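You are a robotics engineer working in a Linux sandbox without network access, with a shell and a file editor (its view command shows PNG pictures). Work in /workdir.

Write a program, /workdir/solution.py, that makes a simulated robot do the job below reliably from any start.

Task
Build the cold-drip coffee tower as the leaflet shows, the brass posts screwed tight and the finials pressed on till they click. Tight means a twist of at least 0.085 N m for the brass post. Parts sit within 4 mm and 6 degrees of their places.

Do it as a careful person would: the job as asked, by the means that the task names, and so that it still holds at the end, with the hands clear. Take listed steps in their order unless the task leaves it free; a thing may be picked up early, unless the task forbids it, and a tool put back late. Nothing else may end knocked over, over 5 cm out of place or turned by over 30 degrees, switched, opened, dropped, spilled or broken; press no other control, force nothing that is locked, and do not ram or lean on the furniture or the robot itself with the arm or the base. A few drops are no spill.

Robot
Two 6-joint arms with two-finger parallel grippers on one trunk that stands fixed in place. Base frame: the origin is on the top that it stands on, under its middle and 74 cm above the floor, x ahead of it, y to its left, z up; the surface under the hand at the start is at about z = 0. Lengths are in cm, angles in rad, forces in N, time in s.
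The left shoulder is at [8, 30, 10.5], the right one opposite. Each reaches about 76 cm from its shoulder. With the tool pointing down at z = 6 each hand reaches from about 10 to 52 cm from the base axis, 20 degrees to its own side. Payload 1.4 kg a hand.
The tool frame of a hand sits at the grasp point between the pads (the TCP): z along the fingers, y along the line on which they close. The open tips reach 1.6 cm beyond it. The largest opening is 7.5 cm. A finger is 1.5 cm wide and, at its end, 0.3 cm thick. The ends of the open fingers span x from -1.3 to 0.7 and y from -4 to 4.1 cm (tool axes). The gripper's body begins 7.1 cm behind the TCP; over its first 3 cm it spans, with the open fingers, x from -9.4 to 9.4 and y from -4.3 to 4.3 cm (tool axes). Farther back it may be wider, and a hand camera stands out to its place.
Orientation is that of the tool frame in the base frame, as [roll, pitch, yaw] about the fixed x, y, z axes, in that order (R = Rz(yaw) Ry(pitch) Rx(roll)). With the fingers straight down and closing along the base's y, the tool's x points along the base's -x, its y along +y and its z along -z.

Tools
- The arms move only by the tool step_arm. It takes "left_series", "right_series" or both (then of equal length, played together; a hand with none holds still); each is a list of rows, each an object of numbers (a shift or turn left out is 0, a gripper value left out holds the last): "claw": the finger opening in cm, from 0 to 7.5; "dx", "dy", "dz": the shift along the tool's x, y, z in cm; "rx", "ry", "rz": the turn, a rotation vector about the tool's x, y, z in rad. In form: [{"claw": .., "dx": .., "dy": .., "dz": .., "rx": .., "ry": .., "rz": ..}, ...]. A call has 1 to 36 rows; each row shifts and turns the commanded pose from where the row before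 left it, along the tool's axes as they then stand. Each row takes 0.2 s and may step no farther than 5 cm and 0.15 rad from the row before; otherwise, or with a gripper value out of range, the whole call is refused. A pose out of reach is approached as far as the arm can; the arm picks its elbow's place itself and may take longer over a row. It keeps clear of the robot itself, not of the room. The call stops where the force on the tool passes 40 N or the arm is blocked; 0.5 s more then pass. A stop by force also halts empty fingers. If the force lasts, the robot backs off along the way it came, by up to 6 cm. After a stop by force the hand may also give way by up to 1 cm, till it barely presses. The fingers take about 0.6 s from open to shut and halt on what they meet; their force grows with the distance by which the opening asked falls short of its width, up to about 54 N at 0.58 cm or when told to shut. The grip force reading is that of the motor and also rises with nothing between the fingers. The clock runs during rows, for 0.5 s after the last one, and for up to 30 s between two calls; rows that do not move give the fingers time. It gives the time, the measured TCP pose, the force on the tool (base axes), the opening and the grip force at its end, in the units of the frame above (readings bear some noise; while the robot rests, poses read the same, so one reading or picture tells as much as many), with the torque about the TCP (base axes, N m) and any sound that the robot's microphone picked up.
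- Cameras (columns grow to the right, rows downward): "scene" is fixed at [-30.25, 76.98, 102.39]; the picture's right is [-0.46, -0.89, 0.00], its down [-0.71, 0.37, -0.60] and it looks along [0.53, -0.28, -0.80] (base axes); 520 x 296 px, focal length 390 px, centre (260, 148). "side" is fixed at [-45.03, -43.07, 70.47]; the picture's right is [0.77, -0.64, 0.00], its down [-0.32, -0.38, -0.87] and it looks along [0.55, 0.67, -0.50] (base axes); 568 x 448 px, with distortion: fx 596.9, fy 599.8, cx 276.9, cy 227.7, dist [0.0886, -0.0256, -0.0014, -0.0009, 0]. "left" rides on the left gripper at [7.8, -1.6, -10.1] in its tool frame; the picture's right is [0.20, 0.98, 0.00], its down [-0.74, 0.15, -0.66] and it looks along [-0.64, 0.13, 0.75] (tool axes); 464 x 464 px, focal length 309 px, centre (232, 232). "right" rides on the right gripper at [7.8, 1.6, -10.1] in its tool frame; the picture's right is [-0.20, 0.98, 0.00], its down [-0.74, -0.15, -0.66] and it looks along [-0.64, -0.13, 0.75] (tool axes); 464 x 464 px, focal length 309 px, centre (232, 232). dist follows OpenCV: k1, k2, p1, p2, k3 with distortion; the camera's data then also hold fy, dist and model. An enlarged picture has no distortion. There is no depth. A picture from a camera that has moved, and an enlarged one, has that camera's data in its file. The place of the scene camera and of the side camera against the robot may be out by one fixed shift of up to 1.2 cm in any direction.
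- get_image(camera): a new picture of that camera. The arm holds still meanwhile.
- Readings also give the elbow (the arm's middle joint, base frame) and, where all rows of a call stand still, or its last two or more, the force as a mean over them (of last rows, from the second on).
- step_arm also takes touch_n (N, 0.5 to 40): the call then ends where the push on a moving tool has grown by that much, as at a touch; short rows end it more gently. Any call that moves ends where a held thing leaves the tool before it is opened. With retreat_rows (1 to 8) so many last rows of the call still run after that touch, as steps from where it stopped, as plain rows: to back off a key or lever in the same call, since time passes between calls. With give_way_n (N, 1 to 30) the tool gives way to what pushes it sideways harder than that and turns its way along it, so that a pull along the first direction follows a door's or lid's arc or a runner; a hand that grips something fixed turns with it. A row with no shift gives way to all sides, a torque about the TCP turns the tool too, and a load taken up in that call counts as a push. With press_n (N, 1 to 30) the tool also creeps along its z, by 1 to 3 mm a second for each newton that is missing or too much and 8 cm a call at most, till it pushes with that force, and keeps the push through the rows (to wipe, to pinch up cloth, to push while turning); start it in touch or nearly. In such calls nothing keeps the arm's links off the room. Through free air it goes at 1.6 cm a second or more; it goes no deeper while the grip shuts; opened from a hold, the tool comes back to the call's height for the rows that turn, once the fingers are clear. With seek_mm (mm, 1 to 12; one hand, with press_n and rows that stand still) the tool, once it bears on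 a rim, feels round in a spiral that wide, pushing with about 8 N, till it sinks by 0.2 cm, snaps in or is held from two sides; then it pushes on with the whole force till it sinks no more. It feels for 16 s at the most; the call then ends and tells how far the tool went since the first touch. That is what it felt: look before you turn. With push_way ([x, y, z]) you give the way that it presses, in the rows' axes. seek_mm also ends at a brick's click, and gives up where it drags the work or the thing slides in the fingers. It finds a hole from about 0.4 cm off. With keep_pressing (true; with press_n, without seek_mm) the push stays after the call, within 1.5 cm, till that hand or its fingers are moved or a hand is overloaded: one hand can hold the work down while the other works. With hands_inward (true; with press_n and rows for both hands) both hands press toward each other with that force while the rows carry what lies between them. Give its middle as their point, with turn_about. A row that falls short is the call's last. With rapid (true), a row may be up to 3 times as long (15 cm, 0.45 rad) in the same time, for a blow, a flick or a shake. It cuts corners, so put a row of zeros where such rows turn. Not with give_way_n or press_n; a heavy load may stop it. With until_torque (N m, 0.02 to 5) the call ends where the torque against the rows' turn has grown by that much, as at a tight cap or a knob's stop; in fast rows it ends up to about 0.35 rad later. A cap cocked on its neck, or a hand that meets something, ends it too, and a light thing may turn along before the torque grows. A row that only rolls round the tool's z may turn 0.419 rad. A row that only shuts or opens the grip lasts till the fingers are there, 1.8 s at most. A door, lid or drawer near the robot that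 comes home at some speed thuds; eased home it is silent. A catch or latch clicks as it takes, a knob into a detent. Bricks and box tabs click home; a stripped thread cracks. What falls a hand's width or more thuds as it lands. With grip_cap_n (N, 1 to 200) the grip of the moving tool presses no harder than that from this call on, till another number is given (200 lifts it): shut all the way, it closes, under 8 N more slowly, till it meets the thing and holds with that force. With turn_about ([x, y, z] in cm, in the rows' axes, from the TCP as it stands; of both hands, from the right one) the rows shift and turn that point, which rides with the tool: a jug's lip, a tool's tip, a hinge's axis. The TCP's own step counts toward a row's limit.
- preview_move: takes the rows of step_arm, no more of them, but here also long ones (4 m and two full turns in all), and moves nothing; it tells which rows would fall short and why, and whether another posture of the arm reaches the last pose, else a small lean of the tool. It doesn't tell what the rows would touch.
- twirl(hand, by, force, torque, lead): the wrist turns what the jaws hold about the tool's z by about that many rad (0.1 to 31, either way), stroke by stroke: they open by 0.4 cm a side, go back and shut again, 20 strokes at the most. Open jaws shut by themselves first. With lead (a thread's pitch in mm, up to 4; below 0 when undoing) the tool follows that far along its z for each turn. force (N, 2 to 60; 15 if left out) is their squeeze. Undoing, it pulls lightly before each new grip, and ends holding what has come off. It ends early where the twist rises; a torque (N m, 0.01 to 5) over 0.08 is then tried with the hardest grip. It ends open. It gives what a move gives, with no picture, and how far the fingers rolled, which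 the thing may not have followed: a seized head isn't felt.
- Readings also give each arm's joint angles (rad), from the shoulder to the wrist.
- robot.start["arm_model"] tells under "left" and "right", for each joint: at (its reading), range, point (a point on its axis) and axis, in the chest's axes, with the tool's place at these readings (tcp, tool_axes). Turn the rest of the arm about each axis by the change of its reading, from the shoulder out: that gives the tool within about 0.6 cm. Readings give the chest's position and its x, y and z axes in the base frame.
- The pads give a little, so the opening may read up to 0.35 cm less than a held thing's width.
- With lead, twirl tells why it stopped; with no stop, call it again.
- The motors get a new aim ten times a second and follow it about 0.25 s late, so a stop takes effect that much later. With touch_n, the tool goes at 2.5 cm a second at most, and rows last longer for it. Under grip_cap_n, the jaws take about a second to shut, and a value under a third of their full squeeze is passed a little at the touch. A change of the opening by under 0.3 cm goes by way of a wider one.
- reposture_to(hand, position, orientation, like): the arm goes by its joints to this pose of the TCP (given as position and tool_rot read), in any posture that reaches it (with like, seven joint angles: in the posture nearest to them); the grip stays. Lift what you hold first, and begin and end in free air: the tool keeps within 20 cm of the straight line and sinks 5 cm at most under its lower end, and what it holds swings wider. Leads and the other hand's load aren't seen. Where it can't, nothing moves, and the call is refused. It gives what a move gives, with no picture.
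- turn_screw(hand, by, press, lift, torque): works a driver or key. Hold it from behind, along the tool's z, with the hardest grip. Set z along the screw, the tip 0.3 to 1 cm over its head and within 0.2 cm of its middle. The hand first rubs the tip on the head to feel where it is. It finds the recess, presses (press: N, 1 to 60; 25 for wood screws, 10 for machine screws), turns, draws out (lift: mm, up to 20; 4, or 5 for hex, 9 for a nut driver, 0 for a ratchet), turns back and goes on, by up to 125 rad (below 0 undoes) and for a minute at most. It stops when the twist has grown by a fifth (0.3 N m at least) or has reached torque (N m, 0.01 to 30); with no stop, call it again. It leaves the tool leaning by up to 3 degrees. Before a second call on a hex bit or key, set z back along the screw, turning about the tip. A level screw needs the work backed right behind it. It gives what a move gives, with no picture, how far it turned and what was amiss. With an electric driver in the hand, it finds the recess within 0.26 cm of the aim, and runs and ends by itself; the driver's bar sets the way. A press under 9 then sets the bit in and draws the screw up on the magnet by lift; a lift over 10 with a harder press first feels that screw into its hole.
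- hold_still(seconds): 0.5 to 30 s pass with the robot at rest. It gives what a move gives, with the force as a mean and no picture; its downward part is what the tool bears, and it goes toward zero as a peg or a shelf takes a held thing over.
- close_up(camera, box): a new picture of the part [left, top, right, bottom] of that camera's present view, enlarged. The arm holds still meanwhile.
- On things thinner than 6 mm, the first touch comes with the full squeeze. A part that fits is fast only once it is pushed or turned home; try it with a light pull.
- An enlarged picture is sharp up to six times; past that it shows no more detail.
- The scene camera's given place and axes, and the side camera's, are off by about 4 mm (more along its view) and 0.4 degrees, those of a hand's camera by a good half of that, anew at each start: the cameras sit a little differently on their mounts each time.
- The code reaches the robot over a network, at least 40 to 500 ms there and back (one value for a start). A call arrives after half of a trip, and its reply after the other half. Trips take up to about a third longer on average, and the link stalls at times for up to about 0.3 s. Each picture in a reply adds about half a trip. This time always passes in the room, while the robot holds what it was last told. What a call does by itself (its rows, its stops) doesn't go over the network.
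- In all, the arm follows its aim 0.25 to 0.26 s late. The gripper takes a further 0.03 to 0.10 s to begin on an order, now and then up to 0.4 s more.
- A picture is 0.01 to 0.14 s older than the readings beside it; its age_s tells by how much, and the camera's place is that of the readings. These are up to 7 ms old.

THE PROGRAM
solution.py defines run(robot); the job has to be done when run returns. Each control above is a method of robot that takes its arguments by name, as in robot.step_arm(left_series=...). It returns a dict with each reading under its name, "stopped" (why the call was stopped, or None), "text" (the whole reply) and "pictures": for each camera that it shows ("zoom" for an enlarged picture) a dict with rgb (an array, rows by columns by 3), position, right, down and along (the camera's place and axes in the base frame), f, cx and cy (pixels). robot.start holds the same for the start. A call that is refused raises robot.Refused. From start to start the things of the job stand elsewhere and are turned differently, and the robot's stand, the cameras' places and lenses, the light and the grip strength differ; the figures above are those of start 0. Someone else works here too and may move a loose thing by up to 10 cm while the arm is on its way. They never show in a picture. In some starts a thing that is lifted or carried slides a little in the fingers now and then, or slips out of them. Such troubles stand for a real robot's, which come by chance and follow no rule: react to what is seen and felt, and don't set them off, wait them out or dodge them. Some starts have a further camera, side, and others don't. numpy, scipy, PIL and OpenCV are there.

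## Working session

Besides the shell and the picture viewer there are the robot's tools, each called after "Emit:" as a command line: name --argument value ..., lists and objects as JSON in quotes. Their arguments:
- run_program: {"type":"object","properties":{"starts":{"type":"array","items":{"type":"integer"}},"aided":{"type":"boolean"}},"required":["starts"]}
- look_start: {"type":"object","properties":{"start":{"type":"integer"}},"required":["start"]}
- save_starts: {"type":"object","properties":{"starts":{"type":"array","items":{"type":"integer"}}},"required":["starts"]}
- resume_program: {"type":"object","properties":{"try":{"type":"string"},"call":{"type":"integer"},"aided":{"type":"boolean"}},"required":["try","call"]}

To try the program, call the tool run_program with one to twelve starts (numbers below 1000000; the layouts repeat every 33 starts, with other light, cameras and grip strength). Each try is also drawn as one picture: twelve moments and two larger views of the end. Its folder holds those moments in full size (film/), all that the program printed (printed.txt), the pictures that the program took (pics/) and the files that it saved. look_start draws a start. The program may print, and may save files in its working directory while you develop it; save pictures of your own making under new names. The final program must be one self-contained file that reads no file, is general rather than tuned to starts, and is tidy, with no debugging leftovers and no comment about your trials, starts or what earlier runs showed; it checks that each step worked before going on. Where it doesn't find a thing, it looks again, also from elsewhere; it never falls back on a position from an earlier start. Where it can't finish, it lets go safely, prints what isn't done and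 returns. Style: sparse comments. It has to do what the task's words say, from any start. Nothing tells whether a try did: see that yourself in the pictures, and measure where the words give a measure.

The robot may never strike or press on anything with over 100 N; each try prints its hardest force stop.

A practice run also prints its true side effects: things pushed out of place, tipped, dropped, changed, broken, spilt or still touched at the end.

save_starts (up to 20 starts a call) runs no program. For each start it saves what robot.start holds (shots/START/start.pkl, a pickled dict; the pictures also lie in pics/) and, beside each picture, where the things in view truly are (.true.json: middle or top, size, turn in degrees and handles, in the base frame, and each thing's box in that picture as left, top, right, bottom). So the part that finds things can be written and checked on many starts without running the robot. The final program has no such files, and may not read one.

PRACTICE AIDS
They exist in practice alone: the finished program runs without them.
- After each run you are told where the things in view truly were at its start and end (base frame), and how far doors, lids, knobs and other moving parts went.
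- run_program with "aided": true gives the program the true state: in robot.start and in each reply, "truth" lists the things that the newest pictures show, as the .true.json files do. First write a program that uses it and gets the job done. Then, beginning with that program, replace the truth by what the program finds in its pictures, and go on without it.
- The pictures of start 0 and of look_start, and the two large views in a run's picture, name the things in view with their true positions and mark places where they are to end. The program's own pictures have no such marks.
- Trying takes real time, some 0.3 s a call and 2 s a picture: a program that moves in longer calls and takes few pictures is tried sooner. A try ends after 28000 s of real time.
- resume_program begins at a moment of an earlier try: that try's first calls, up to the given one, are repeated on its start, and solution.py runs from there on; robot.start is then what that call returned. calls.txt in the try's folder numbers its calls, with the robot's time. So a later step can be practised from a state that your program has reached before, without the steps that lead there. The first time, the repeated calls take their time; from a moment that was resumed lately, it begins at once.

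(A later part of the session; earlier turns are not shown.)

```bash
cd /workdir; cat src/c_arm.py src/d_see.py src/e_plan.py
```

```text
# ---------------------------------------------------------------- the robot

FRICTION = np.array([1.5, 2.2, 2.7, 8.8, 8.0, 8.7]) * 1e-3
STIFFNESS = np.array([300, 300, 450, 15, 17, 9]) * 100.0
BACKLASH = np.array([2.5e-3, 0, 0, 0, 0, 0])
SLOP = spread(0.045, 0.045, 0.13, 0.13)
# joint offsets, shift and tilt of the foot, and the bend of four joints under the hand's weight
ARM_MEAN = np.r_[np.zeros(10), -0.014, 2.4e-4, 0, 3e-4, 3e-4]
ARM_SIGMA = np.r_[0.012, 0.012, 0.02, 0.055, 0.035, 0.035, 2, 2, 2, 0.003, 0.005, 1e-4, 1e-4, 3e-4, 4e-4]


def levers(frames):
    return np.r_[-UP, np.cross(apply(frames[6], (-4.4, 0, -9)), -UP)] @ joint_twists(frames)


def pushing(q, frames, point, force):
    """The angles to ask for so that the soft joints, standing at q, push that point straight down with that force."""
    return q - force * np.r_[UP, np.cross(point, UP)] @ joint_twists(frames) / STIFFNESS


class Arm:
    """An arm: its readings, its command and the errors that lie between the readings and its true pose."""

    def __init__(self, est, side, reply):
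        self.est, self.side, self.foot = est, side, foot_of(side)
        self.block, self.slop = est.grow(ARM_SIGMA), est.grow(SLOP)
        self.q, self.play, self.load = joints_for(side, hand_pose((40, 29.7 * SIDES[side], 13), 0, 0)), 0.0, None
        home = links(side, self.q)[6]
        est.measure((adjoint(at(-home[:3, 3])) @ self.jacobian())[:3], home[:3, 3] - self.position(), [0.2] * 3)
        self.read(reply)
        self.lose_command()

    def read(self, reply):
        side, s = self.side, SIDES[self.side]
        self.reading = frame(Rotation.from_euler('xyz', reply[side + '_tool_rot']).as_matrix(), reply[side + '_position'])
        a = reply[side + '_joint angles']
        q = np.array([-s * a[0], a[1], a[3] - np.pi / 2, a[4], s * (a[5] - np.pi / 2), -s * a[6]])
        other = joints_for(side, self.reading)
        if other is not None and norm(other - q) < 0.02:
            q = (q + other) / 2
        moved = norm(q - self.q)
        if moved > 1e-3:
            keep = 0.65 * np.exp(-moved / 0.5)
            self.est.fade(self.slop, keep, SLOP * np.sqrt(1 - keep ** 2))
        self.play = np.clip(self.play + (q - self.q)[0] / BACKLASH[0], -1, 1)
        self.q, self.width, self.force = q, reply[side + '_width'], np.array(reply[side + '_contact_force'])

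    def errors(self, frames):
        """The true frame of the foot, and how far the joints stand from their readings."""
        x = self.est.x[self.block] + ARM_MEAN
        return at(x[6:9]) @ about(self.foot, (x[9], x[10], 0)), x[:6] + np.r_[0, x[11:], 0] * levers(frames)

    def frames(self):
        stand, offsets = self.errors(links(self.side, self.q))
        return [stand @ M for M in links(self.side, self.q + offsets - BACKLASH * self.play)]

    def slop_frame(self):
        x = self.est.x[self.slop]
        return frame(rot(x[3:]), x[:3])

    def pose(self):
        return self.frames()[6] @ self.slop_frame()

    def position(self):
        return self.pose()[:3, 3]

    def jacobian(self):
        frames, J = self.frames(), np.zeros((6, len(self.est.x)))
        twists = joint_twists(frames)
        J[:, self.block] = np.c_[twists, adjoint(at(self.foot))[:, :5], (twists * levers(frames))[:, 1:5]]
        J[:, self.slop] = adjoint(frames[6])
        return J

    def aim(self, M):
        """The readings at which the tool truly lies at M, or None."""
        stand, offsets = self.errors(links(self.side, self.q))
        q = joints_for(self.side, inverse(stand) @ M @ inverse(self.slop_frame()))
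        return None if q is None else q - self.errors(links(self.side, q))[1]

    def rows(self, path):
        """The rows that lead through these joint angles, with each joint led by its friction and backlash."""
        rows, way, play, last = [], np.zeros(6), self.play, self.q - BACKLASH * self.play
        for q in path:
            way = np.clip(way + (q - last) / 2e-3, -1, 1)
            play = np.clip(play + 2 * (q - last)[0] / BACKLASH[0], -1, 1)
            M, last = links(self.side, q + FRICTION * way + BACKLASH * play)[6], q
            D = inverse(self.command) @ M
            pieces = int(max(norm(D[:3, 3]) / 4.9, norm(rotvec(D[:3, :3])) / 0.147)) + 1
            for A, B in itertools.pairwise(between(self.command, M, u) for u in np.linspace(0, 1, pieces + 1)):
                D = inverse(A) @ B
                rows.append(dict(zip(('dx', 'dy', 'dz', 'rx', 'ry', 'rz'), map(float, np.r_[D[:3, 3], rotvec(D[:3, :3])]))))
            self.command = frame(rot(rotvec(M[:3, :3])), M[:3, 3])
        self.expected = links(self.side, last + BACKLASH * play)[6]
        return rows

    def lose_command(self):
        """After a stop the command lies near the reading."""
        self.command, self.free_moves = self.reading, 0

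    def learn_command(self):
        """A free move that ends off its aim tells where the command really lies."""
        self.free_moves += 1
        self.command = between(self.command, self.reading @ inverse(self.expected) @ self.command, max(0.8 / self.free_moves, 0.2))

    def blocks(self):
        return arm_blocks(self.side, self.frames(), self.width)


def camera_pose(data):
    u, _, v = np.linalg.svd(np.array([data['right'], data['down'], data['along']]).T)
    return frame(u @ v, data['position'])


def stitched(tiles):
    """One picture from enlarged parts of the same view."""
    scale = [tiles[0]['f'] / tile['f'] for tile in tiles]
    corners = np.array([k * np.array([-t['cx'], -t['cy'], t['rgb'].shape[1] - t['cx'], t['rgb'].shape[0] - t['cy']])
                        for k, t in zip(scale, tiles)])
    low = corners[:, :2].min(0)
    size = tuple(int(n) for n in corners[:, 2:].max(0) - low)
    rgb, known = np.zeros((size[1], size[0], 3), np.uint8), np.zeros(size[::-1], bool)
    for k, tile, corner in zip(scale, tiles, corners):
        A = np.c_[np.eye(2) * k, corner[:2] - low + (k - 1) / 2]
        covered = cv2.warpAffine(np.ones(tile['rgb'].shape[:2], np.uint8), A, size, flags=cv2.INTER_NEAREST) > 0
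        rgb[covered] = cv2.warpAffine(np.ascontiguousarray(tile['rgb']), A, size, borderMode=cv2.BORDER_REPLICATE)[covered]
        known |= covered
    return dict(tiles[0], rgb=rgb, cx=-low[0], cy=-low[1], known=known)


# ---------------------------------------------------------------- finding things

# log(red / green), log(blue / green) and log(green), each against the table's: the mean and the spread
GLASS, STEEL = ((-0.11, 0.01, -0.28), (0.05, 0.07, 0.35)), ((0.01, -0.08, -0.25), (0.06, 0.16, 0.55))
BRASS, WALNUT = ((0.36, -1.4, -0.55), (0.18, 0.45, 0.45)), ((0.43, -0.48, -0.6), (0.13, 0.16, 0.45))
COLOURS = {
    'base': WALNUT, 'deck': WALNUT, 'brass': BRASS, 'valve': BRASS, 'finial': BRASS, 'filter': STEEL, 'spreader': STEEL,
    'beaker': GLASS, 'narrow': GLASS, 'wide': GLASS, 'lid': ((0.24, -0.44, -0.07), (0.08, 0.14, 0.3)),
    'black': ((0.05, -0.05, -1.8), (0.25, 0.25, 0.5)), 'collar': ((0.03, -0.05, -1.1), (0.1, 0.18, 0.55)),
}
STANDS_AT = {'deck': 1.4, **{kind: place[2] for kind, place in RACK}}
STEP, CELL = 0.3, 16
CORNER = np.array([-10.0, -72.0])
CELLS = np.array(list(itertools.product(range(18), range(35))))
SPOTS = np.c_[CORNER + (CELLS + 0.5) * CELL * STEP, np.full(len(CELLS), 1.0)]


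def tint(rgb):
    logs = np.log(rgb + 6)
    return np.stack([logs[..., 0] - logs[..., 1], logs[..., 2] - logs[..., 1], logs[..., 1]], -1)


def unhidden(X, eye, blocks, margin):
    clear = np.ones(len(X), bool)
    for block, M in blocks:
        A = inverse(M)
        clear[clear] = ~block.hides(apply(A, X[clear]), apply(A, eye), margin)
    return clear


def inner_points(kind):
    _, _, z0, z1, r, _, bore, _ = max(SHAPES[kind], key=lambda s: s[4] * (s[3] - s[2] + s[4] + s[6]))
    if kind == 'valve':
        return np.outer([2, 3.5, 5, 6.5, 7.9, 8.6], UP)
    if z1 - z0 > r:
        return np.c_[circle(0.3 * r, 8), np.linspace(z0, z1, 10)[1:-1]]
    return np.c_[circle((r + max(bore, 0.3 * r)) / 2, 8), np.full(8, z1)]


class Scan:
    """How well each kind of part, standing at each point of the table, fits one picture."""

    def __init__(self, picture, blocks, table, wanted):
        self.picture, self.C, self.table = picture, picture.camera.pose(), table
        eye = self.C[:3, 3]
        pixels = np.stack(np.meshgrid(*[np.arange(0, n, 6) + 3.0 for n in picture.size]), -1)
        clear = unhidden(picture.on_plane(pixels.reshape(-1, 2), 1.0), eye, blocks, 0.2).reshape(pixels.shape[:2])
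        self.clear = np.kron(clear, np.ones((6, 6), bool))[:picture.size[1], :picture.size[0]] & picture.known
        self.clear[[0, -1]] = self.clear[:, [0, -1]] = False
        uv, depth = picture.project(SPOTS, self.C)
        reach = 4 * picture.focal[0] / np.maximum(depth, 5)
        near = (np.abs(uv - picture.size / 2) < picture.size / 2 + reach[:, None]).all(1)
        self.cells = np.flatnonzero(wanted & near & (depth > 5) & (depth < 0.3 * picture.focal[0]))
        self.maps, self.tints = {}, tint(picture.smooth) - table

    def likeness(self, kind, x, y):
        mean, sigma = np.float32(COLOURS[kind])
        return np.exp(-0.3 * (((self.tints[y, x] - mean) / sigma) ** 2).sum(-1))

    def pixels(self, places, offsets):
        K = np.c_[np.diag(self.picture.focal), self.picture.centre]
        K = np.vstack([K, UP]) @ self.C[:3, :3].T
        h = np.float32(K @ (places - self.C[:3, 3]).T)[:, :, None] + np.float32(K @ offsets.T)[:, None]
        depth = np.maximum(h[2], 1)
        return [np.clip(h[k] / depth, 0, self.picture.size[k] - 1).astype(int) for k in (0, 1)]

    def colour(self, kind, places):
        x, y = self.pixels(places, inner_points(kind))
        seen = self.clear[y, x]
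        return (self.likeness(kind, x, y) * seen).sum(1) / np.maximum(seen.sum(1), 0.6 * seen.shape[1])

    def scores(self, kind):
        if kind not in self.maps:
            self.maps[kind] = scores = np.zeros((CELLS.max(0) + 1) * CELL, np.float32)
            grid = np.array(list(itertools.product(range(CELL), repeat=2)))
            for cell in self.cells:
                index = CELLS[cell] * CELL + grid
                places = np.c_[CORNER + index * STEP, np.full(len(index), STANDS_AT.get(kind, 0))]
                colour = self.colour(kind, places)
                likely = colour > 0.2
                if likely.any():
                    scores[tuple(index[likely].T)] = self.edges(kind, places[likely]) * np.sqrt(colour[likely])
        return self.maps[kind]

    def edges(self, kind, places):
        middle = places.mean(0)
        eye = self.C[:3, 3] - middle
        X, way = outline(kind, eye, norm(eye), 0.12 * max(RADIUS[kind], 2) + 0.1)
        shown = ~hidden_by(kind, X, eye) & (norm(X[:, :2], axis=1) > 6 if RADIUS[kind] > 6 else True)
        X, way = X[shown], way[shown]
        along = self.picture.project(middle + X + 0.01 * way, self.C)[0] - self.picture.project(middle + X, self.C)[0]
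        scale = 2 ** int(np.clip(np.log2(STEP * self.picture.focal[0] / norm(eye) / 1.6), 0, 2))
        maps = self.picture.edge_maps(scale)
        x, y = self.pixels(places, X)
        seen = self.clear[y, x]
        strength = maps[direction_bin(along[:, ::-1] * [-1, 1]), np.minimum(y // scale, maps.shape[1] - 1),
                        np.minimum(x // scale, maps.shape[2] - 1)]
        return (strength * seen).sum(1) / np.maximum(seen.sum(1), 0.75 * len(X))

    def peaks(self, kind, count):
        scores = self.scores(kind)
        index = np.argwhere((scores > 0.25) & (scores == cv2.dilate(scores, np.ones((9, 9)))))
        index = index[np.argsort(-scores[tuple(index.T)])[:count]]
        return [at((*(CORNER + i * STEP), STANDS_AT.get(kind, 0))) for i in index]

    def rack_poses(self, members):
        """The best fitting pose of the rack with these (kind, place) on it."""
        maps = {kind: cv2.dilate(self.scores(kind), np.ones((2, 2))) for kind in {kind for kind, _ in members}}
        poses = np.array([at((*peak[:2, 3], 0), yaw) @ at((-place[0], -place[1], 0)) for kind, place in members
                          for peak in self.peaks(kind, 4) for yaw in np.arange(0, 360, 2) * DEG])
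        if not len(poses):
            return []
        total = 0
        for kind, place in members:
            index = np.round(((poses @ np.r_[place, 1])[:, :2] - CORNER) / STEP).astype(int)
            total = total + maps[kind][tuple(np.clip(index, 0, np.array(maps[kind].shape) - 1).T)]
        return [poses[np.argmax(total)]] if total.max() > 0.25 * len(members) else []


# ---------------------------------------------------------------- keeping clear

def surface(kind):
    rings = []
    for x, y, z0, z1, r0, r1, bore, _ in SHAPES[kind]:
        wall = [(r0 + (r1 - r0) * u, z0 + (z1 - z0) * u) for u in np.linspace(0, 1, int(z1 - z0 + 1.9))]
        top = [(r, z1) for r in np.arange(bore, r1 - 0.2, 1.3)]
        rings += [np.c_[[x, y] + circle(r, n), np.full(n, z)] for r, z in wall + top for n in [int(6 * r + 5)]]
    return np.vstack(rings)


def hull_of(kind):
    return Block([(*p, z) for s in SHAPES[kind] for z in s[2:4] for p in s[:2] + circle(s[4] * 1.02, 16)])


SURFACE, HULL = {kind: surface(kind) for kind in SHAPES}, {kind: hull_of(kind) for kind in SHAPES}
PLATES = np.array([(x, y * s, 0.5) for x in range(2, 10) for y in range(20, 41) for s in (1, -1)], float)
PROBES = np.array([(0, 0, 8), (9, 0, -11), (-9, 0, -7), (0, 7, 0), (0, -7, 0)], float)
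ROOMY, FAR, CRUISE = 1.8, 5.0, 7.4


def robot_points(blocks):
    return np.vstack([apply(M, block.samples) for block, M in blocks])


class Space:
    """What one arm has to keep clear of: the things, the table, the rest of the robot and the fence."""

    def __init__(self, arm, things, robot, fence, spare):
        self.arm, self.side, self.fence, self.spare = arm, arm.side, fence, spare
        self.points, self.radii = np.vstack([things, robot]), np.r_[np.zeros(len(things)), np.full(len(robot), 2.5)]
        self.squares = (self.points ** 2).sum(1)
        self.stand, self.offsets = arm.errors(links(arm.side, arm.q))
        self.to_arm = inverse(self.stand)

    def frames(self, q):
        return [self.stand @ M for M in links(self.side, q + self.offsets)]

    def aim(self, M):
        q = joints_for(self.side, self.to_arm @ M)
        return None if q is None or not usable(q - self.offsets, self.spare) else q - self.offsets

    def clearance(self, q, width, load=None, ground=0.0):
        """The least distance of the arm and its load, a (kind, pose in the tool's frame), from anything."""
        frames = self.frames(q)
        pieces = arm_blocks(self.side, frames, width)
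        hand = pieces[:-4] + ([(HULL[load[0]], frames[6] @ load[1])] if load else [])
        pieces = hand + pieces[-3:]
        corners = [apply(M, block.corners) for block, M in pieces]
        beyond = (np.vstack(corners)[:, :2] @ self.fence[:, :2].T + self.fence[:, 2]).max()
        least = min(FAR, 6.5 - beyond, np.vstack(corners[:-3] + corners[-1:])[:, 2].min() - ground)
        own = np.vstack([self.arm.foot - np.outer(range(-2, 10, 2), UP), apply(frames[1], np.outer(range(4, 28, 3), UP))])
        centres = np.array([M[:3, :3] @ block.centre + M[:3, 3] for block, M in pieces])
        squares = self.squares - 2 * centres @ self.points.T + (centres ** 2).sum(1)[:, None]
        for k, (block, M) in enumerate(pieces):
            near = np.flatnonzero(squares[k] < (block.radius + least + 2.5) ** 2)
            if len(near):
                least = min(least, (block.distance((self.points[near] - M[:3, 3]) @ M[:3, :3]) - self.radii[near]).min())
            if k < len(hand):
                least = min(least, block.distance((own - M[:3, 3]) @ M[:3, :3]).min() - 5)
        return least

    def column(self, M, pivot, heights, plumb):
        """Tool poses and joint angles straight up from M. Above plumb the tool may lean about pivot to stay in reach."""
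        way, lean = [], 0.0
        for height in heights:
            while (q := self.aim(pose := raised(about(pivot, -lean * M[:3, 1]) @ M, height))) is None:
                lean += 3 * DEG
                if height <= plumb or lean > 40 * DEG:
                    return None
            way.append((pose, q))
        return way

    def route(self, goal, width, load=None, ground=0.0):
        """A clear path from where the arm stands, as a list of joint angles, or None."""
        def probes(q):
            return apply(links(self.side, q)[6], PROBES)

        def gap(a, b):
            return norm(a - b, axis=-1).max(-1)

        def spare(q):
            needed = min(ROOMY, *[room - 0.3 + 0.15 * gap(probes(q), p) for room, p in ends])
            return self.clearance(q, width, load, ground) - needed if usable(q, -0.03) else -1

        def free(a, b):
            length = sum(itertools.starmap(gap, itertools.pairwise(probes(q) for q in np.linspace(a, b, 5)))) + 1e-6
            if length > 8 and spare((a + b) / 2) < 0:
                return False
            u = 0.5 / length
            while u < 1:
                room = spare(a + u * (b - a))
                if room < 0:
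                    return False
                u += (room + 0.9) / length
            return True

        def shortened(path):
            for i, j in sorted(itertools.combinations(range(len(path)), 2), key=lambda pair: pair[0] - pair[1]):
                if j > i + 1 and free(path[i], path[j]):
                    return shortened(path[:i + 1] + path[j:])
            return path

        start = self.arm.q
        ends = [(self.clearance(q, width, load, ground), probes(q)) for q in (start, goal)]
        if free(start, goal):
            return [start, goal]
        rng, trees = np.random.default_rng(0), [[[start]], [[goal]]]
        for turn in range(700):
            tree, other = trees[turn % 2], trees[1 - turn % 2]
            stem = tree[rng.integers(len(tree))] if turn % 3 else [start + rng.random() * (goal - start)]
            q = self.near(stem[-1], rng, 3 + 14 * rng.random())
            if q is None or spare(q) < 0.2:
                continue
            stem = min(tree, key=lambda path: travel(path[-1], q))
            if free(stem[-1], q):
                tree.append(stem + [q])
                link = min(other, key=lambda path: travel(path[-1], q))
                if free(q, link[-1]):
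                    path = tree[-1] + link[::-1]
                    return shortened(path[::-1] if turn % 2 else path)
        return None

    def near(self, q, rng, distance):
        """A random pose near that of q, mostly higher up and nearer to the foot."""
        M = self.frames(q)[6]
        inward = unit((self.arm.foot - M[:3, 3]) * [1, 1, 0])
        shift = distance * (0.55 * rng.normal(size=3) + 0.6 * UP + 0.3 * inward)
        M = at(shift) @ about(M[:3, 3], UP * rng.normal() * distance * 0.025) @ M
        way = self.column(about(M[:3, 3], M[:3, 1] * rng.normal() * distance * 0.015) @ M, M[:3, 3], [0], -1)
        return way and way[0][1]


def usable(q, spare):
    """Within the joints' ranges, and with the wrist well away from the first joint's axis."""
    pitch = q[1] + q[2]
    wrist = 2 + UPPER_ARM * np.sin(q[1]) + FOREARM @ (np.cos(pitch), 0, np.sin(pitch)) + WRIST * np.cos(pitch + q[3])
    return slack(q) > spare and wrist > 7 and abs(q[4]) < 1.35 and q[2] > -1.15


def travel(a, b):
    return norm((a - b) * [1.3, 1.3, 1, 0.7, 0.6, 0.5])


def paced(side, path, step, turn):
    """Joint angles, one for each row, at most step cm and turn rad apart and slower where a leg begins and ends.

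    Each leg of the path is given by its end or by all of its points."""
    rows, last = [], path[0]
    for leg in path[1:]:
        leg = np.vstack([last, leg]) if np.ndim(leg) == 2 else np.linspace(last, leg, 9)
        poses = [links(side, q)[6] for q in leg]
        steps = [max(norm(B[:3, 3] - A[:3, 3]) / step, norm(rotvec(A[:3, :3].T @ B[:3, :3])) / turn, 1e-6)
                 for A, B in itertools.pairwise(poses)]
        total = sum(steps)
        shares = np.r_[0.5, np.ones(int(total)), 0.5, 0.2] if total > 0.6 else np.ones(1)
        marks = np.cumsum(shares) / shares.sum() * total
        rows += list(np.array([np.interp(marks, np.r_[0, np.cumsum(steps)], angles) for angles in leg.T]).T)
        last = leg[-1]
    return rows
```

```bash
cd /workdir; cat src/f_bench.py
```

```text
# ---------------------------------------------------------------- the bench

class Trouble(Exception):
    """Something did not go as planned."""


class Blocked(Trouble):
    """A move was stopped."""


class Part(Node):
    """A part that is missing, loose, held or built."""

    def __init__(self, est, kind):
        super().__init__(est, kind, np.eye(4), np.ones(6))
        self.state, self.ever_seen, self.matched, self.doubts, self.sharpest, self.fits = 'missing', False, False, 0, np.inf, {}
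        self.width, self.way, self.turned = 0.0, None, 0.0

    def middle(self):
        return apply(self.pose(), UP * HEIGHT[self.kind] / 2)


LOOSE_KINDS = ['base', 'deck', 'deck', 'collar', 'lid', *GLASSES, 'spreader', 'filter', 'finial', 'finial', 'finial']
ALIKE = {kind: family for family in (GLASSES, ('spreader', 'filter')) for kind in family}
BOLTED = ('base', 'deck')
SLIDE = np.array([0.5, 0.04, 0.5, 1.5 * DEG, 7 * DEG, 1.5 * DEG])
REACHED = (SPOTS[:, 0] > -5) & (np.min([norm(SPOTS[:, :2] - foot_of(side)[:2], axis=1) for side in SIDES], 0) < 68)


def trial(picture, M, members, others, blocks, yaw=0):
    """Fits (kind, place) members of a frame near M to one picture, apart from the estimate. Returns outlines and pose."""
    est, picture = Filter(), copy.copy(picture)
    picture.camera = Node(est, 'camera', picture.camera.pose(), np.zeros(6))
    holder = Node(est, 'holder', M, spread(1.5, 0.03, 0.3, yaw))
    nodes = [Node(est, kind, at(place), spread(0.05, 0, 0, 0), holder) for kind, place in members]

    def outlines():
        hiding = others + [(node, node.pose()) for node in nodes]
        return [line for line in (Outline(picture, node, hiding, blocks) for node in nodes) if len(line.uv) >= 8]

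    return fit_outlines(est, outlines, (est.x.copy(), est.P.copy()), (4, 3))[0], holder.pose()


def bolt_yaw(picture, part, others, blocks):
    """The turn of the base or a deck at which its three studs or holes fit best, or None if that is not plain."""
    M, C = part.pose(), picture.camera.pose()
    eye, yaws, scores = C[:3, 3], np.arange(0, 360, 1.5) * DEG, []
    _, _, z0, z1, r, _, _, _ = SHAPES[part.kind][-1]
    if z1 > z0:
        across = unit(np.cross(UP, eye - M[:3, 3]))
        offsets = np.array([s * r * across + z * UP for s in (1, -1) for z in np.linspace(z0 + 0.15, z1 - 0.15, 4)])
        way = np.tile(UP, (8, 1))
    else:
        offsets, way = np.c_[circle(r, 8), np.full(8, z1)], np.c_[circle(1, 8)[:, ::-1] * [-1, 1], np.zeros(8)]
    X = (M[:3, 3] + 5.5 * np.c_[np.cos(yaws), np.sin(yaws), 0 * yaws][:, None] + offsets).reshape(-1, 3)
    uv = picture.project(X, C)[0]
    along = picture.project(X + 0.01 * np.tile(way, (len(yaws), 1)), C)[0] - uv
    seen = picture.inside(uv) & unhidden(X, eye, blocks, 0.2)
    for other, N in others:
        if other is not part:
            seen &= ~hidden_by(other.kind, apply(inverse(N), X), apply(inverse(N), eye))
    x, y = np.clip(uv, 0, picture.size - 1).astype(int).T
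    strength = np.where(seen, picture.edge_maps(1)[direction_bin(along[:, ::-1] * [-1, 1]), y, x], 0)
    scores = strength.reshape(3, -1, 8).mean(2).sum(0)
    best = np.argmax(scores)
    rival = scores[np.abs(wrap(yaws[:len(scores)] - yaws[best], 120 * DEG)) > 12 * DEG].max()
    return yaws[best] if scores[best] > max(0.9, 1.5 * rival) else None


class Bench:
    """What is known of the robot and the things, and the ways to move and to look."""

    def __init__(self, robot):
        self.robot, self.est = robot, Filter()
        self.arms = {side: Arm(self.est, side, robot.start) for side in SIDES}
        self.parts = [Part(self.est, kind) for kind in LOOSE_KINDS + [kind for kind, _ in RACK]]
        self.rack, self.base = Part(self.est, 'rack'), self.parts[0]
        self.in_rack = dict(zip(self.parts[len(LOOSE_KINDS):], RACK))
        self.cameras, self.views, self.table, self.rests, self.heard = {}, {}, {}, [], ''
        for name, data in robot.start['pictures'].items():
            self.add_camera(name, data)
        self.unseen = np.ones(len(SPOTS))
        self.rng = np.random.default_rng(0)
        self.known_free = [(x, 30 * s) for x in (-14, 6) for s in (1, -1)]
        self.known_free += [p for arm in self.arms.values() for p in arm.foot[:2] + circle(6, 8)]
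        self.known_free += [p for arm in self.arms.values() for p in arm.position()[:2] + circle(4, 8)]

    def add_camera(self, name, data):
        if name in SIDES:
            local, sigma = inverse(self.arms[name].reading) @ camera_pose(data), [0.15, 0.15, 0.3, 0.005, 0.004, 0.004]
        else:
            local, sigma = camera_pose(data), spread(0.9, 0.9, 0.4, 0.4)
        self.cameras[name] = Node(self.est, 'camera', local, sigma, self.arms.get(name))
        self.views[name] = Picture(self.cameras[name], data)

    def known(self):
        return [part for part in self.parts if part.state != 'missing']

    def missing(self):
        return [part for part in self.parts if part.state == 'missing']

    def blocks(self):
        return [piece for arm in self.arms.values() for piece in arm.blocks()] + [(block, np.eye(4)) for block in MAST]

    def other(self, arm):
        return self.arms['left' if arm.side == 'right' else 'right']

    # -------- moving

    def space(self, arm, without=(), alone=False, spare=0.06):
        """What the arm has to keep clear of; alone leaves out the other arm, which can make way."""
        things = [part for part in self.parts + [self.rack] if part.ever_seen and part.state != 'held']
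        points = [apply(part.pose(), SURFACE[part.kind]) for part in things if part not in without]
        other = self.other(arm).blocks()
        robot = robot_points((other[-4:-3] if alone else other) + [(block, np.eye(4)) for block in MAST])
        discs = [part.position()[:2] + circle(max(RADIUS[part.kind], 4), 8) for part in things]
        fence = ConvexHull(np.vstack(discs + [self.known_free])).equations
        return Space(arm, np.vstack(points + self.rests + [PLATES]), robot, fence, spare)

    def ground(self):
        """The height to travel above, since things may have been moved or not yet found."""
        return max([CRUISE] + [HEIGHT[part.kind] + STANDS_AT.get(part.kind, 0) for part in self.missing()])

    def call(self, name, **arguments):
        reply = getattr(self.robot, name)(**arguments)
        self.heard += reply['text']
        for arm in self.arms.values():
            arm.read(reply)
        return reply

    def play(self, arm, path, step=4.3, turn=0.135, claw=None, free=True, rest=0, **options):
        """Moves through the joint angles of path. Returns why it was stopped, if that was asked for by options."""
        rows = arm.rows(paced(arm.side, [arm.q] + list(path), step, turn)) + [{'dx': 0.0}] * rest
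        if claw is not None:
            rows[0]['claw'] = float(claw)
        for chunk in np.array_split(np.array(rows), (len(rows) + 35) // 36):
            reply = self.call('step_arm', **{arm.side + '_series': list(chunk)}, **options)
            if reply['stopped'] or 'out of reach' in reply['text']:
                arm.lose_command()
                self.check_load(arm)
                if options and reply['stopped']:
                    return reply['stopped']
                raise Blocked(f'the {arm.side} arm was stopped: {reply["stopped"] or "out of reach"}')
        self.check_load(arm)
        if free and norm((arm.reading - arm.expected)[:3, 3]) < (1.0 if arm.free_moves > 1 else 2.5):
            arm.learn_command()
        return None

    def check_load(self, arm):
        part = arm.load
        if part and arm.width < 0.5 * part.width:
            where = part.position()
            arm.load, part.state = None, 'missing'
            part.reset(None, at((*where[:2], 0)), spread(5, 0.03, 0.3, 0))
            raise Trouble(f'the {part.kind} slipped out of the fingers')

    def claw(self, arm, opening, force=None):
        self.call('step_arm', **{arm.side + '_series': [{'claw': float(opening)}]}, **({'grip_cap_n': force} if force else {}))

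    def follow(self, arm, poses, step=1.5, turn=0.1, **options):
        """Moves the tool through true poses, on straight lines."""
        path, A = [], arm.pose()
        for B in poses:
            count = int(max(norm((B - A)[:3, 3]) / step, norm(rotvec(A[:3, :3].T @ B[:3, :3])) / turn) * 2) + 1
            path += [arm.aim(between(A, B, u)) for u in np.linspace(0, 1, count + 1)[1:]]
            A = B
        if any(q is None or slack(q) < -0.01 for q in path):
            raise Trouble(f'a pose is out of the {arm.side} arm\'s reach')
        return self.play(arm, [np.array(path)], step, turn, **options)

    def go(self, arm, goal, opening=None):
        """Moves to the joint angles goal by a clear way."""
        load = arm.load and (arm.load.kind, arm.load.relative())
        path = self.space(arm).route(goal, max(arm.width, opening or 0), load, self.ground())
        if path is None:
            raise Trouble(f'no clear way for the {arm.side} arm')
        self.play(arm, path[1:], claw=opening)

    def make_way(self, arm, places):
        """Parks the arm away from these places, unless it is well away from them."""
        def room(q):
            points = np.array([M[:3, 3] for M in space.frames(q)[2:]] + list(apply(space.frames(q)[6], PROBES)))
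            return norm(points[:, None, :2] - np.array(places)[:, :2], axis=2).min()

        space = self.space(arm)
        if room(arm.q) > 24:
            return
        poses = [hand_pose(arm.foot * [1, 1, 0] + rz(a) @ (r, 0, 22), a, 15 * DEG) for a in np.arange(-100, 101, 10) * DEG for r in (20, 24)]
        goals = [q for q in map(space.aim, poses) if q is not None and space.clearance(q, arm.width) > ROOMY]
        best = max(goals + [arm.q], key=lambda q: min(room(q), 30) - 2 * travel(q, arm.q))
        if room(best) > room(arm.q) + 2:
            self.go(arm, best)

    # -------- looking

    def snap(self, name, box=None):
        if box is None:
            return self.robot.get_image(camera=name)['pictures'][name]
        return self.robot.close_up(camera=name, box=[int(round(edge)) for edge in box])['pictures']['zoom']

    def look(self, arm, points=None):
        """Looks with a hand's camera, at all that it sees or closely at these points."""
        box = None
        if points is not None:
            view = self.views[arm.side]
            uv = np.clip(view.project(points)[0], 0, view.size)
            size = np.clip(np.ptp(uv, axis=0).max(), view.size.min() / 2.5, view.size.min())
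            corner = np.clip((uv.min(0) + uv.max(0) - size) / 2, 0, view.size - size)
            box = np.r_[corner, corner + size] if size < 0.8 * view.size.min() else None
        data = self.snap(arm.side, box)
        if arm.side not in self.cameras:
            self.add_camera(arm.side, data)
        return self.study(arm.side, data)

    def overview(self, name, weights):
        """Looks over the table in enlarged pictures of a fixed camera."""
        view = self.views[name]
        uv, depth = view.project(SPOTS + 2 * UP)
        wanted = view.inside(uv, 0) & (weights > 0.05 * weights.max()) & (depth > 10)
        if not wanted.any():
            return
        size = view.size / np.clip(np.median(depth[wanted]) / view.focal[0] / 0.14, 1.5, 4)
        low, high = np.maximum(uv[wanted].min(0) - 12, 0), np.minimum(uv[wanted].max(0) + 12, view.size)
        low = np.minimum(low, view.size - size)
        edges = [np.linspace(a, max(a, b - n), int(max(b - a - n, 0) / (n - 3) + 1.8)) for a, b, n in zip(low, high, size)]
        boxes = [np.r_[corner, corner + size] for corner in map(np.array, itertools.product(*edges))]
        tiles = [self.snap(name, box) for box in boxes if ((uv[wanted] > box[:2]) & (uv[wanted] < box[2:])).all(1).any()]
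        if tiles:
            self.study(name, stitched(tiles))

    def study(self, name, data):
        """Corrects the estimate by a picture and finds in it what is missing or has moved. Returns the outlines by part."""
        picture, est, blocks, known = Picture(self.cameras[name], data), self.est, self.blocks(), self.known()
        eye = picture.camera.position()
        coarseness = {part: norm(part.middle() - eye) / picture.focal[0] for part in known}
        if name in SIDES and self.arms[name].load:
            self.notice_slide(picture, self.arms[name].load, blocks)
        before, sure = (est.x.copy(), est.P.copy()), self.sure_of(picture.camera)
        lines = track(est, [(picture, part) for part in known if coarseness[part] < 0.3], known, blocks)
        plain = [line for line in lines if len(line.uv) > 0.7 * line.whole]
        if not sure and sum(line.quality > 0.6 for line in lines) < max(2, 0.5 * len(plain)):
            est.x, est.P = before
            if len(known) > 2:
                return {}
        for part in self.parts:
            part.matched = any(line.part is part and line.quality >= 0.42 for line in lines)
        for line in plain:
            if line.part.state == 'loose' and coarseness[line.part] < 0.2:
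                line.part.doubts = 0 if line.part.matched else line.part.doubts + 1
        if any(part.matched for part in self.in_rack):
            for part in self.in_rack:
                part.doubts = 0
        wanted = [part for part in self.parts if part.state == 'missing' or any(line.part is part for line in plain) and part.doubts]
        if wanted:
            self.discover(name, picture, wanted, blocks)
        for part in self.known():
            if part.state == 'loose' and part.doubts > 1:
                self.lose(part)
            elif part.state == 'loose' and part.matched and (part.kind in ALIKE or part.kind in BOLTED):
                self.identify(picture, part, blocks)
        return {line.part: line for line in lines}

    def notice_slide(self, picture, part, blocks):
        """Lets a held part have slid in the fingers if that fits the picture better."""
        x, P, qualities = self.est.x, self.est.P, []
        for sigma in (0 * SLIDE, SLIDE):
            self.est.x, self.est.P = x.copy(), P.copy()
            part.loosen(sigma, at(PINCH))
            qualities.append(sum(line.quality for line in track(self.est, [(picture, part)], self.known(), blocks)))
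        self.est.x, self.est.P = x, P
        if qualities[1] > qualities[0] + 0.04:
            part.loosen(SLIDE, at(PINCH))

    def doubt(self, part):
        part.doubts += 1
        if part.doubts > 1:
            self.lose(part)

    def sure_of(self, camera):
        J = camera.jacobian()[3:]
        return np.trace(J @ self.est.P @ J.T) < (1.5 * DEG) ** 2

    def lose(self, part):
        for member in self.in_rack if part in self.in_rack else [part]:
            member.state, member.doubts, member.sharpest, member.way = 'missing', 0, np.inf, None
        self.unseen[:] = 1

    def discover(self, name, picture, wanted, blocks):
        def others():
            return [(part, part.pose()) for part in self.known() if part not in wanted]

        eye, (uv, depth) = picture.camera.position(), picture.project(SPOTS)
        shown = picture.inside(uv, 12) & (depth > 5) & REACHED
        shown[shown] = unhidden(SPOTS[shown], eye, blocks, 1.0)
        tints = tint(picture.smooth[tuple(uv[shown].astype(int).T[::-1])])
        tints = tints[(np.abs(tints[:, :2] - (0.08, -0.25)) < 0.15).all(1)]
        if len(tints) > 15:
            self.table[name] = np.median(tints, 0)
        if name not in self.table:
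            return
        scan, found = Scan(picture, blocks, self.table[name], REACHED), []
        racked = [part for part in self.in_rack if part in wanted]
        members = [self.in_rack[part] for part in racked]
        for M in scan.rack_poses(members) if racked else []:
            lines, M = trial(picture, M, members, others(), blocks, 5)
            if sum(line.quality > 0.6 for line in lines) >= max(0.55 * len(members), 1):
                self.rack.reset(None, M, spread(3, 0.03, 0.2, 5))
                self.rack.ever_seen = True
                for part in racked:
                    part.reset(self.rack, at(self.in_rack[part][1]), spread(0.08, 0.04, 0.6, 0))
                    part.state = 'loose'
                found += racked
                wanted = [part for part in wanted if part not in racked]
        sightings = []
        for kind in {kind for part in wanted if part not in self.in_rack for kind in ALIKE.get(part.kind, [part.kind])}:
            for peak in scan.peaks(kind, 7 if kind == 'finial' else 4):
                score = scan.scores(kind)[tuple(np.round((peak[:2, 3] - CORNER) / STEP).astype(int))]
                lines, M = trial(picture, peak, [(kind, (0, 0, 0))], others(), blocks)
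                if lines and lines[0].quality > 0.58 and lines[0].quality + score > 1.13 and len(lines[0].uv) > 0.55 * lines[0].whole:
                    sightings.append((lines[0].quality + score + (kind in BOLTED), kind, M))
        for _, kind, M in sorted(sightings, key=lambda sighting: -sighting[0]):
            fitting = [part for part in wanted if part not in self.in_rack and kind in ALIKE.get(part.kind, [part.kind])]
            taken = any(norm((N - M)[:2, 3]) < RADIUS[kind] + RADIUS[part.kind] - 0.5 for part, N in others() if part.state == 'loose')
            lines = trial(picture, M, [(kind, (0, 0, 0))], others(), blocks)[0] if fitting and not taken else []
            if lines and len(lines[0].uv) > 0.55 * lines[0].whole:
                part = min(fitting, key=lambda part: norm((part.pose() - M)[:2, 3]) if part.ever_seen else 12 + (part.kind != kind))
                if part.state == 'missing' or norm((part.pose() - M)[:2, 3]) < 15:
                    part.reset(None, at(M[:3, 3], yaw_of(part.pose())), spread(3, 0.03, 0.3, 0))
                    part.state, part.sharpest, part.fits = 'loose', np.inf, {kind: 1e-3}
                    self.relabel(part)
                    found.append(part)
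                    wanted = [other for other in wanted if other is not part]
        for part in found:
            part.ever_seen, part.matched, part.doubts = True, True, 0
        if found:
            track(self.est, [(picture, part) for part in found], self.known(), blocks, search=False)
        for part, M in others():
            shown[shown] = ~hidden_by(part.kind, apply(inverse(M), SPOTS[shown]), apply(inverse(M), eye), -1.0)
        self.unseen[shown] *= np.interp(norm(SPOTS[shown] - eye, axis=1) / picture.focal[0], (0.15, 0.3), (0.12, 1))

    def identify(self, picture, part, blocks):
        """Tells parts that look alike apart, and finds the turn of studs and holes, in the sharpest picture so far."""
        coarseness = max(norm(part.middle() - picture.camera.position()) / picture.focal[0], 0.06)
        if coarseness > 0.8 * part.sharpest:
            return
        others = [(other, other.pose()) for other in self.known() if other is not part]
        if part.kind in BOLTED:
            yaw = bolt_yaw(picture, part, others, blocks) if coarseness < 0.2 else None
            if yaw is not None:
                turn = wrap(yaw - yaw_of(part.pose()), 120 * DEG)
                if part.sharpest == np.inf or abs(turn) > 3 * DEG:
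                    part.reset(None, part.pose() @ at((0, 0, 0), turn), spread(1, 0.03, 0.3, 2.5))
                    track(self.est, [(picture, part)], self.known(), blocks, search=False)
                part.sharpest = coarseness
            return
        fits = {kind: trial(picture, part.pose(), [(kind, (0, 0, 0))], others, blocks)[0] for kind in ALIKE[part.kind]}
        if all(lines and len(lines[0].uv) > 0.7 * lines[0].whole for lines in fits.values()):
            part.sharpest, part.fits = coarseness, {kind: lines[0].quality / coarseness for kind, lines in fits.items()}
            self.relabel(part)

    def relabel(self, part):
        family = [other for other in self.parts if other.kind in ALIKE.get(part.kind, ()) and other.state in ('loose', 'missing')]
        kinds = [other.kind for other in family]
        gains = [[other.fits.get(kind, 0) for kind in kinds] for other in family]
        for other, k in zip(family, linear_sum_assignment(gains, maximize=True)[1] if family else []):
            if other.kind != kinds[k]:
                other.kind = kinds[k]
                other.loosen(spread(0.5, 0, 0, 0))

    def likely(self):
        """How likely a missing part is at each spot of the table."""
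        hints = [part for part in self.missing() if part.ever_seen]
        around = [part.position()[:2] for part in hints or self.known()] or [(35, 0)]
        distance = norm(SPOTS[:, None, :2] - np.array(around), axis=2).min(1)
        return REACHED * self.unseen * (np.exp(-(distance / (14 if hints else 22)) ** 2) + 0.01)

    def peek(self, arms, points, weights, farthest=60):
        """Takes a hand's camera to where it sees most of the weighted points, and looks."""
        def gain(arm, space, q, blocks):
            frames = space.frames(q)
            C = frames[6] @ self.cameras[arm.side].relative()
            uv, depth = self.views[arm.side].project(points, C)
            distance = norm(points - C[:3, 3], axis=1)
            shown = self.views[arm.side].inside(uv, 30) & (depth > 13) & (distance < farthest)
            if blocks is None:
                shown &= uv[:, 1] < 0.62 * self.views[arm.side].size[1]
            else:
                shown[shown] = unhidden(points[shown], C[:3, 3], arm_blocks(arm.side, frames, arm.width) + blocks, 0.6)
            return weights[shown] @ (1.4 - distance[shown] / farthest) / (1 + 0.1 * travel(q, arm.q))

        choices, ground, weights = [], self.ground(), np.ones(len(points)) if weights is None else weights
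        for arm in arms:
            space, goals = self.space(arm), []
            for a, r, z, turn, lean in self.rng.uniform((-2, 17, 12, -1.4, -0.1), (2, 36, 30, 1.4, 0.6), (500, 5)):
                goals.append(space.aim(hand_pose(arm.foot * [1, 1, 0] + rz(a) @ (r, 0, z), a + turn, lean)))
            goals = sorted((q for q in goals if q is not None), key=lambda q: -gain(arm, space, q, None))
            clear = itertools.islice((q for q in goals if space.clearance(q, arm.width, None, ground) > ROOMY + 0.5), 8)
            blocks = self.other(arm).blocks() + [(block, np.eye(4)) for block in MAST]
            choices += [(gain(arm, space, q, blocks), arm, q) for q in clear]
        for _, arm, q in sorted(choices, key=lambda choice: -choice[0])[:4]:
            try:
                self.go(arm, q)
            except Trouble:
                continue
            return self.look(arm)
        return {}

    def search(self, done):
        """Looks from one place after another till done()."""
        fixed = [name for name in self.cameras if name not in SIDES]
        for attempt in range(22):
            if done():
                return
            if attempt % 7 == 4:
                self.overview(fixed[(attempt // 7 + 1) % len(fixed)], self.likely())
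            else:
                self.peek([arm for arm in self.arms.values() if not arm.load], SPOTS, self.likely())
        if not done():
            raise Trouble('not found: ' + ', '.join(part.kind for part in self.missing()))

    def survey(self):
        """Finds all the parts and learns the errors of both arms."""
        for arm in self.arms.values():
            self.play(arm, [arm.q - (0, 0.22, 0, 0, 0, 0)], claw=OPEN)
        for name in self.cameras:
            if name not in SIDES and len(self.known()) < 10:
                self.overview(name, REACHED * (SPOTS[:, 0] < 66))
        for arm in self.arms.values():
            self.look(arm)
        for _ in range(2):
            for arm in self.arms.values():
                known, spots = [part.middle() for part in self.known()], self.likely() * bool(self.missing())
                self.peek([arm], np.vstack([SPOTS] + known), np.r_[spots, np.full(len(known), 0.3 if self.sure_of(arm) else 5)], 70)
        self.search(lambda: not self.missing())
```

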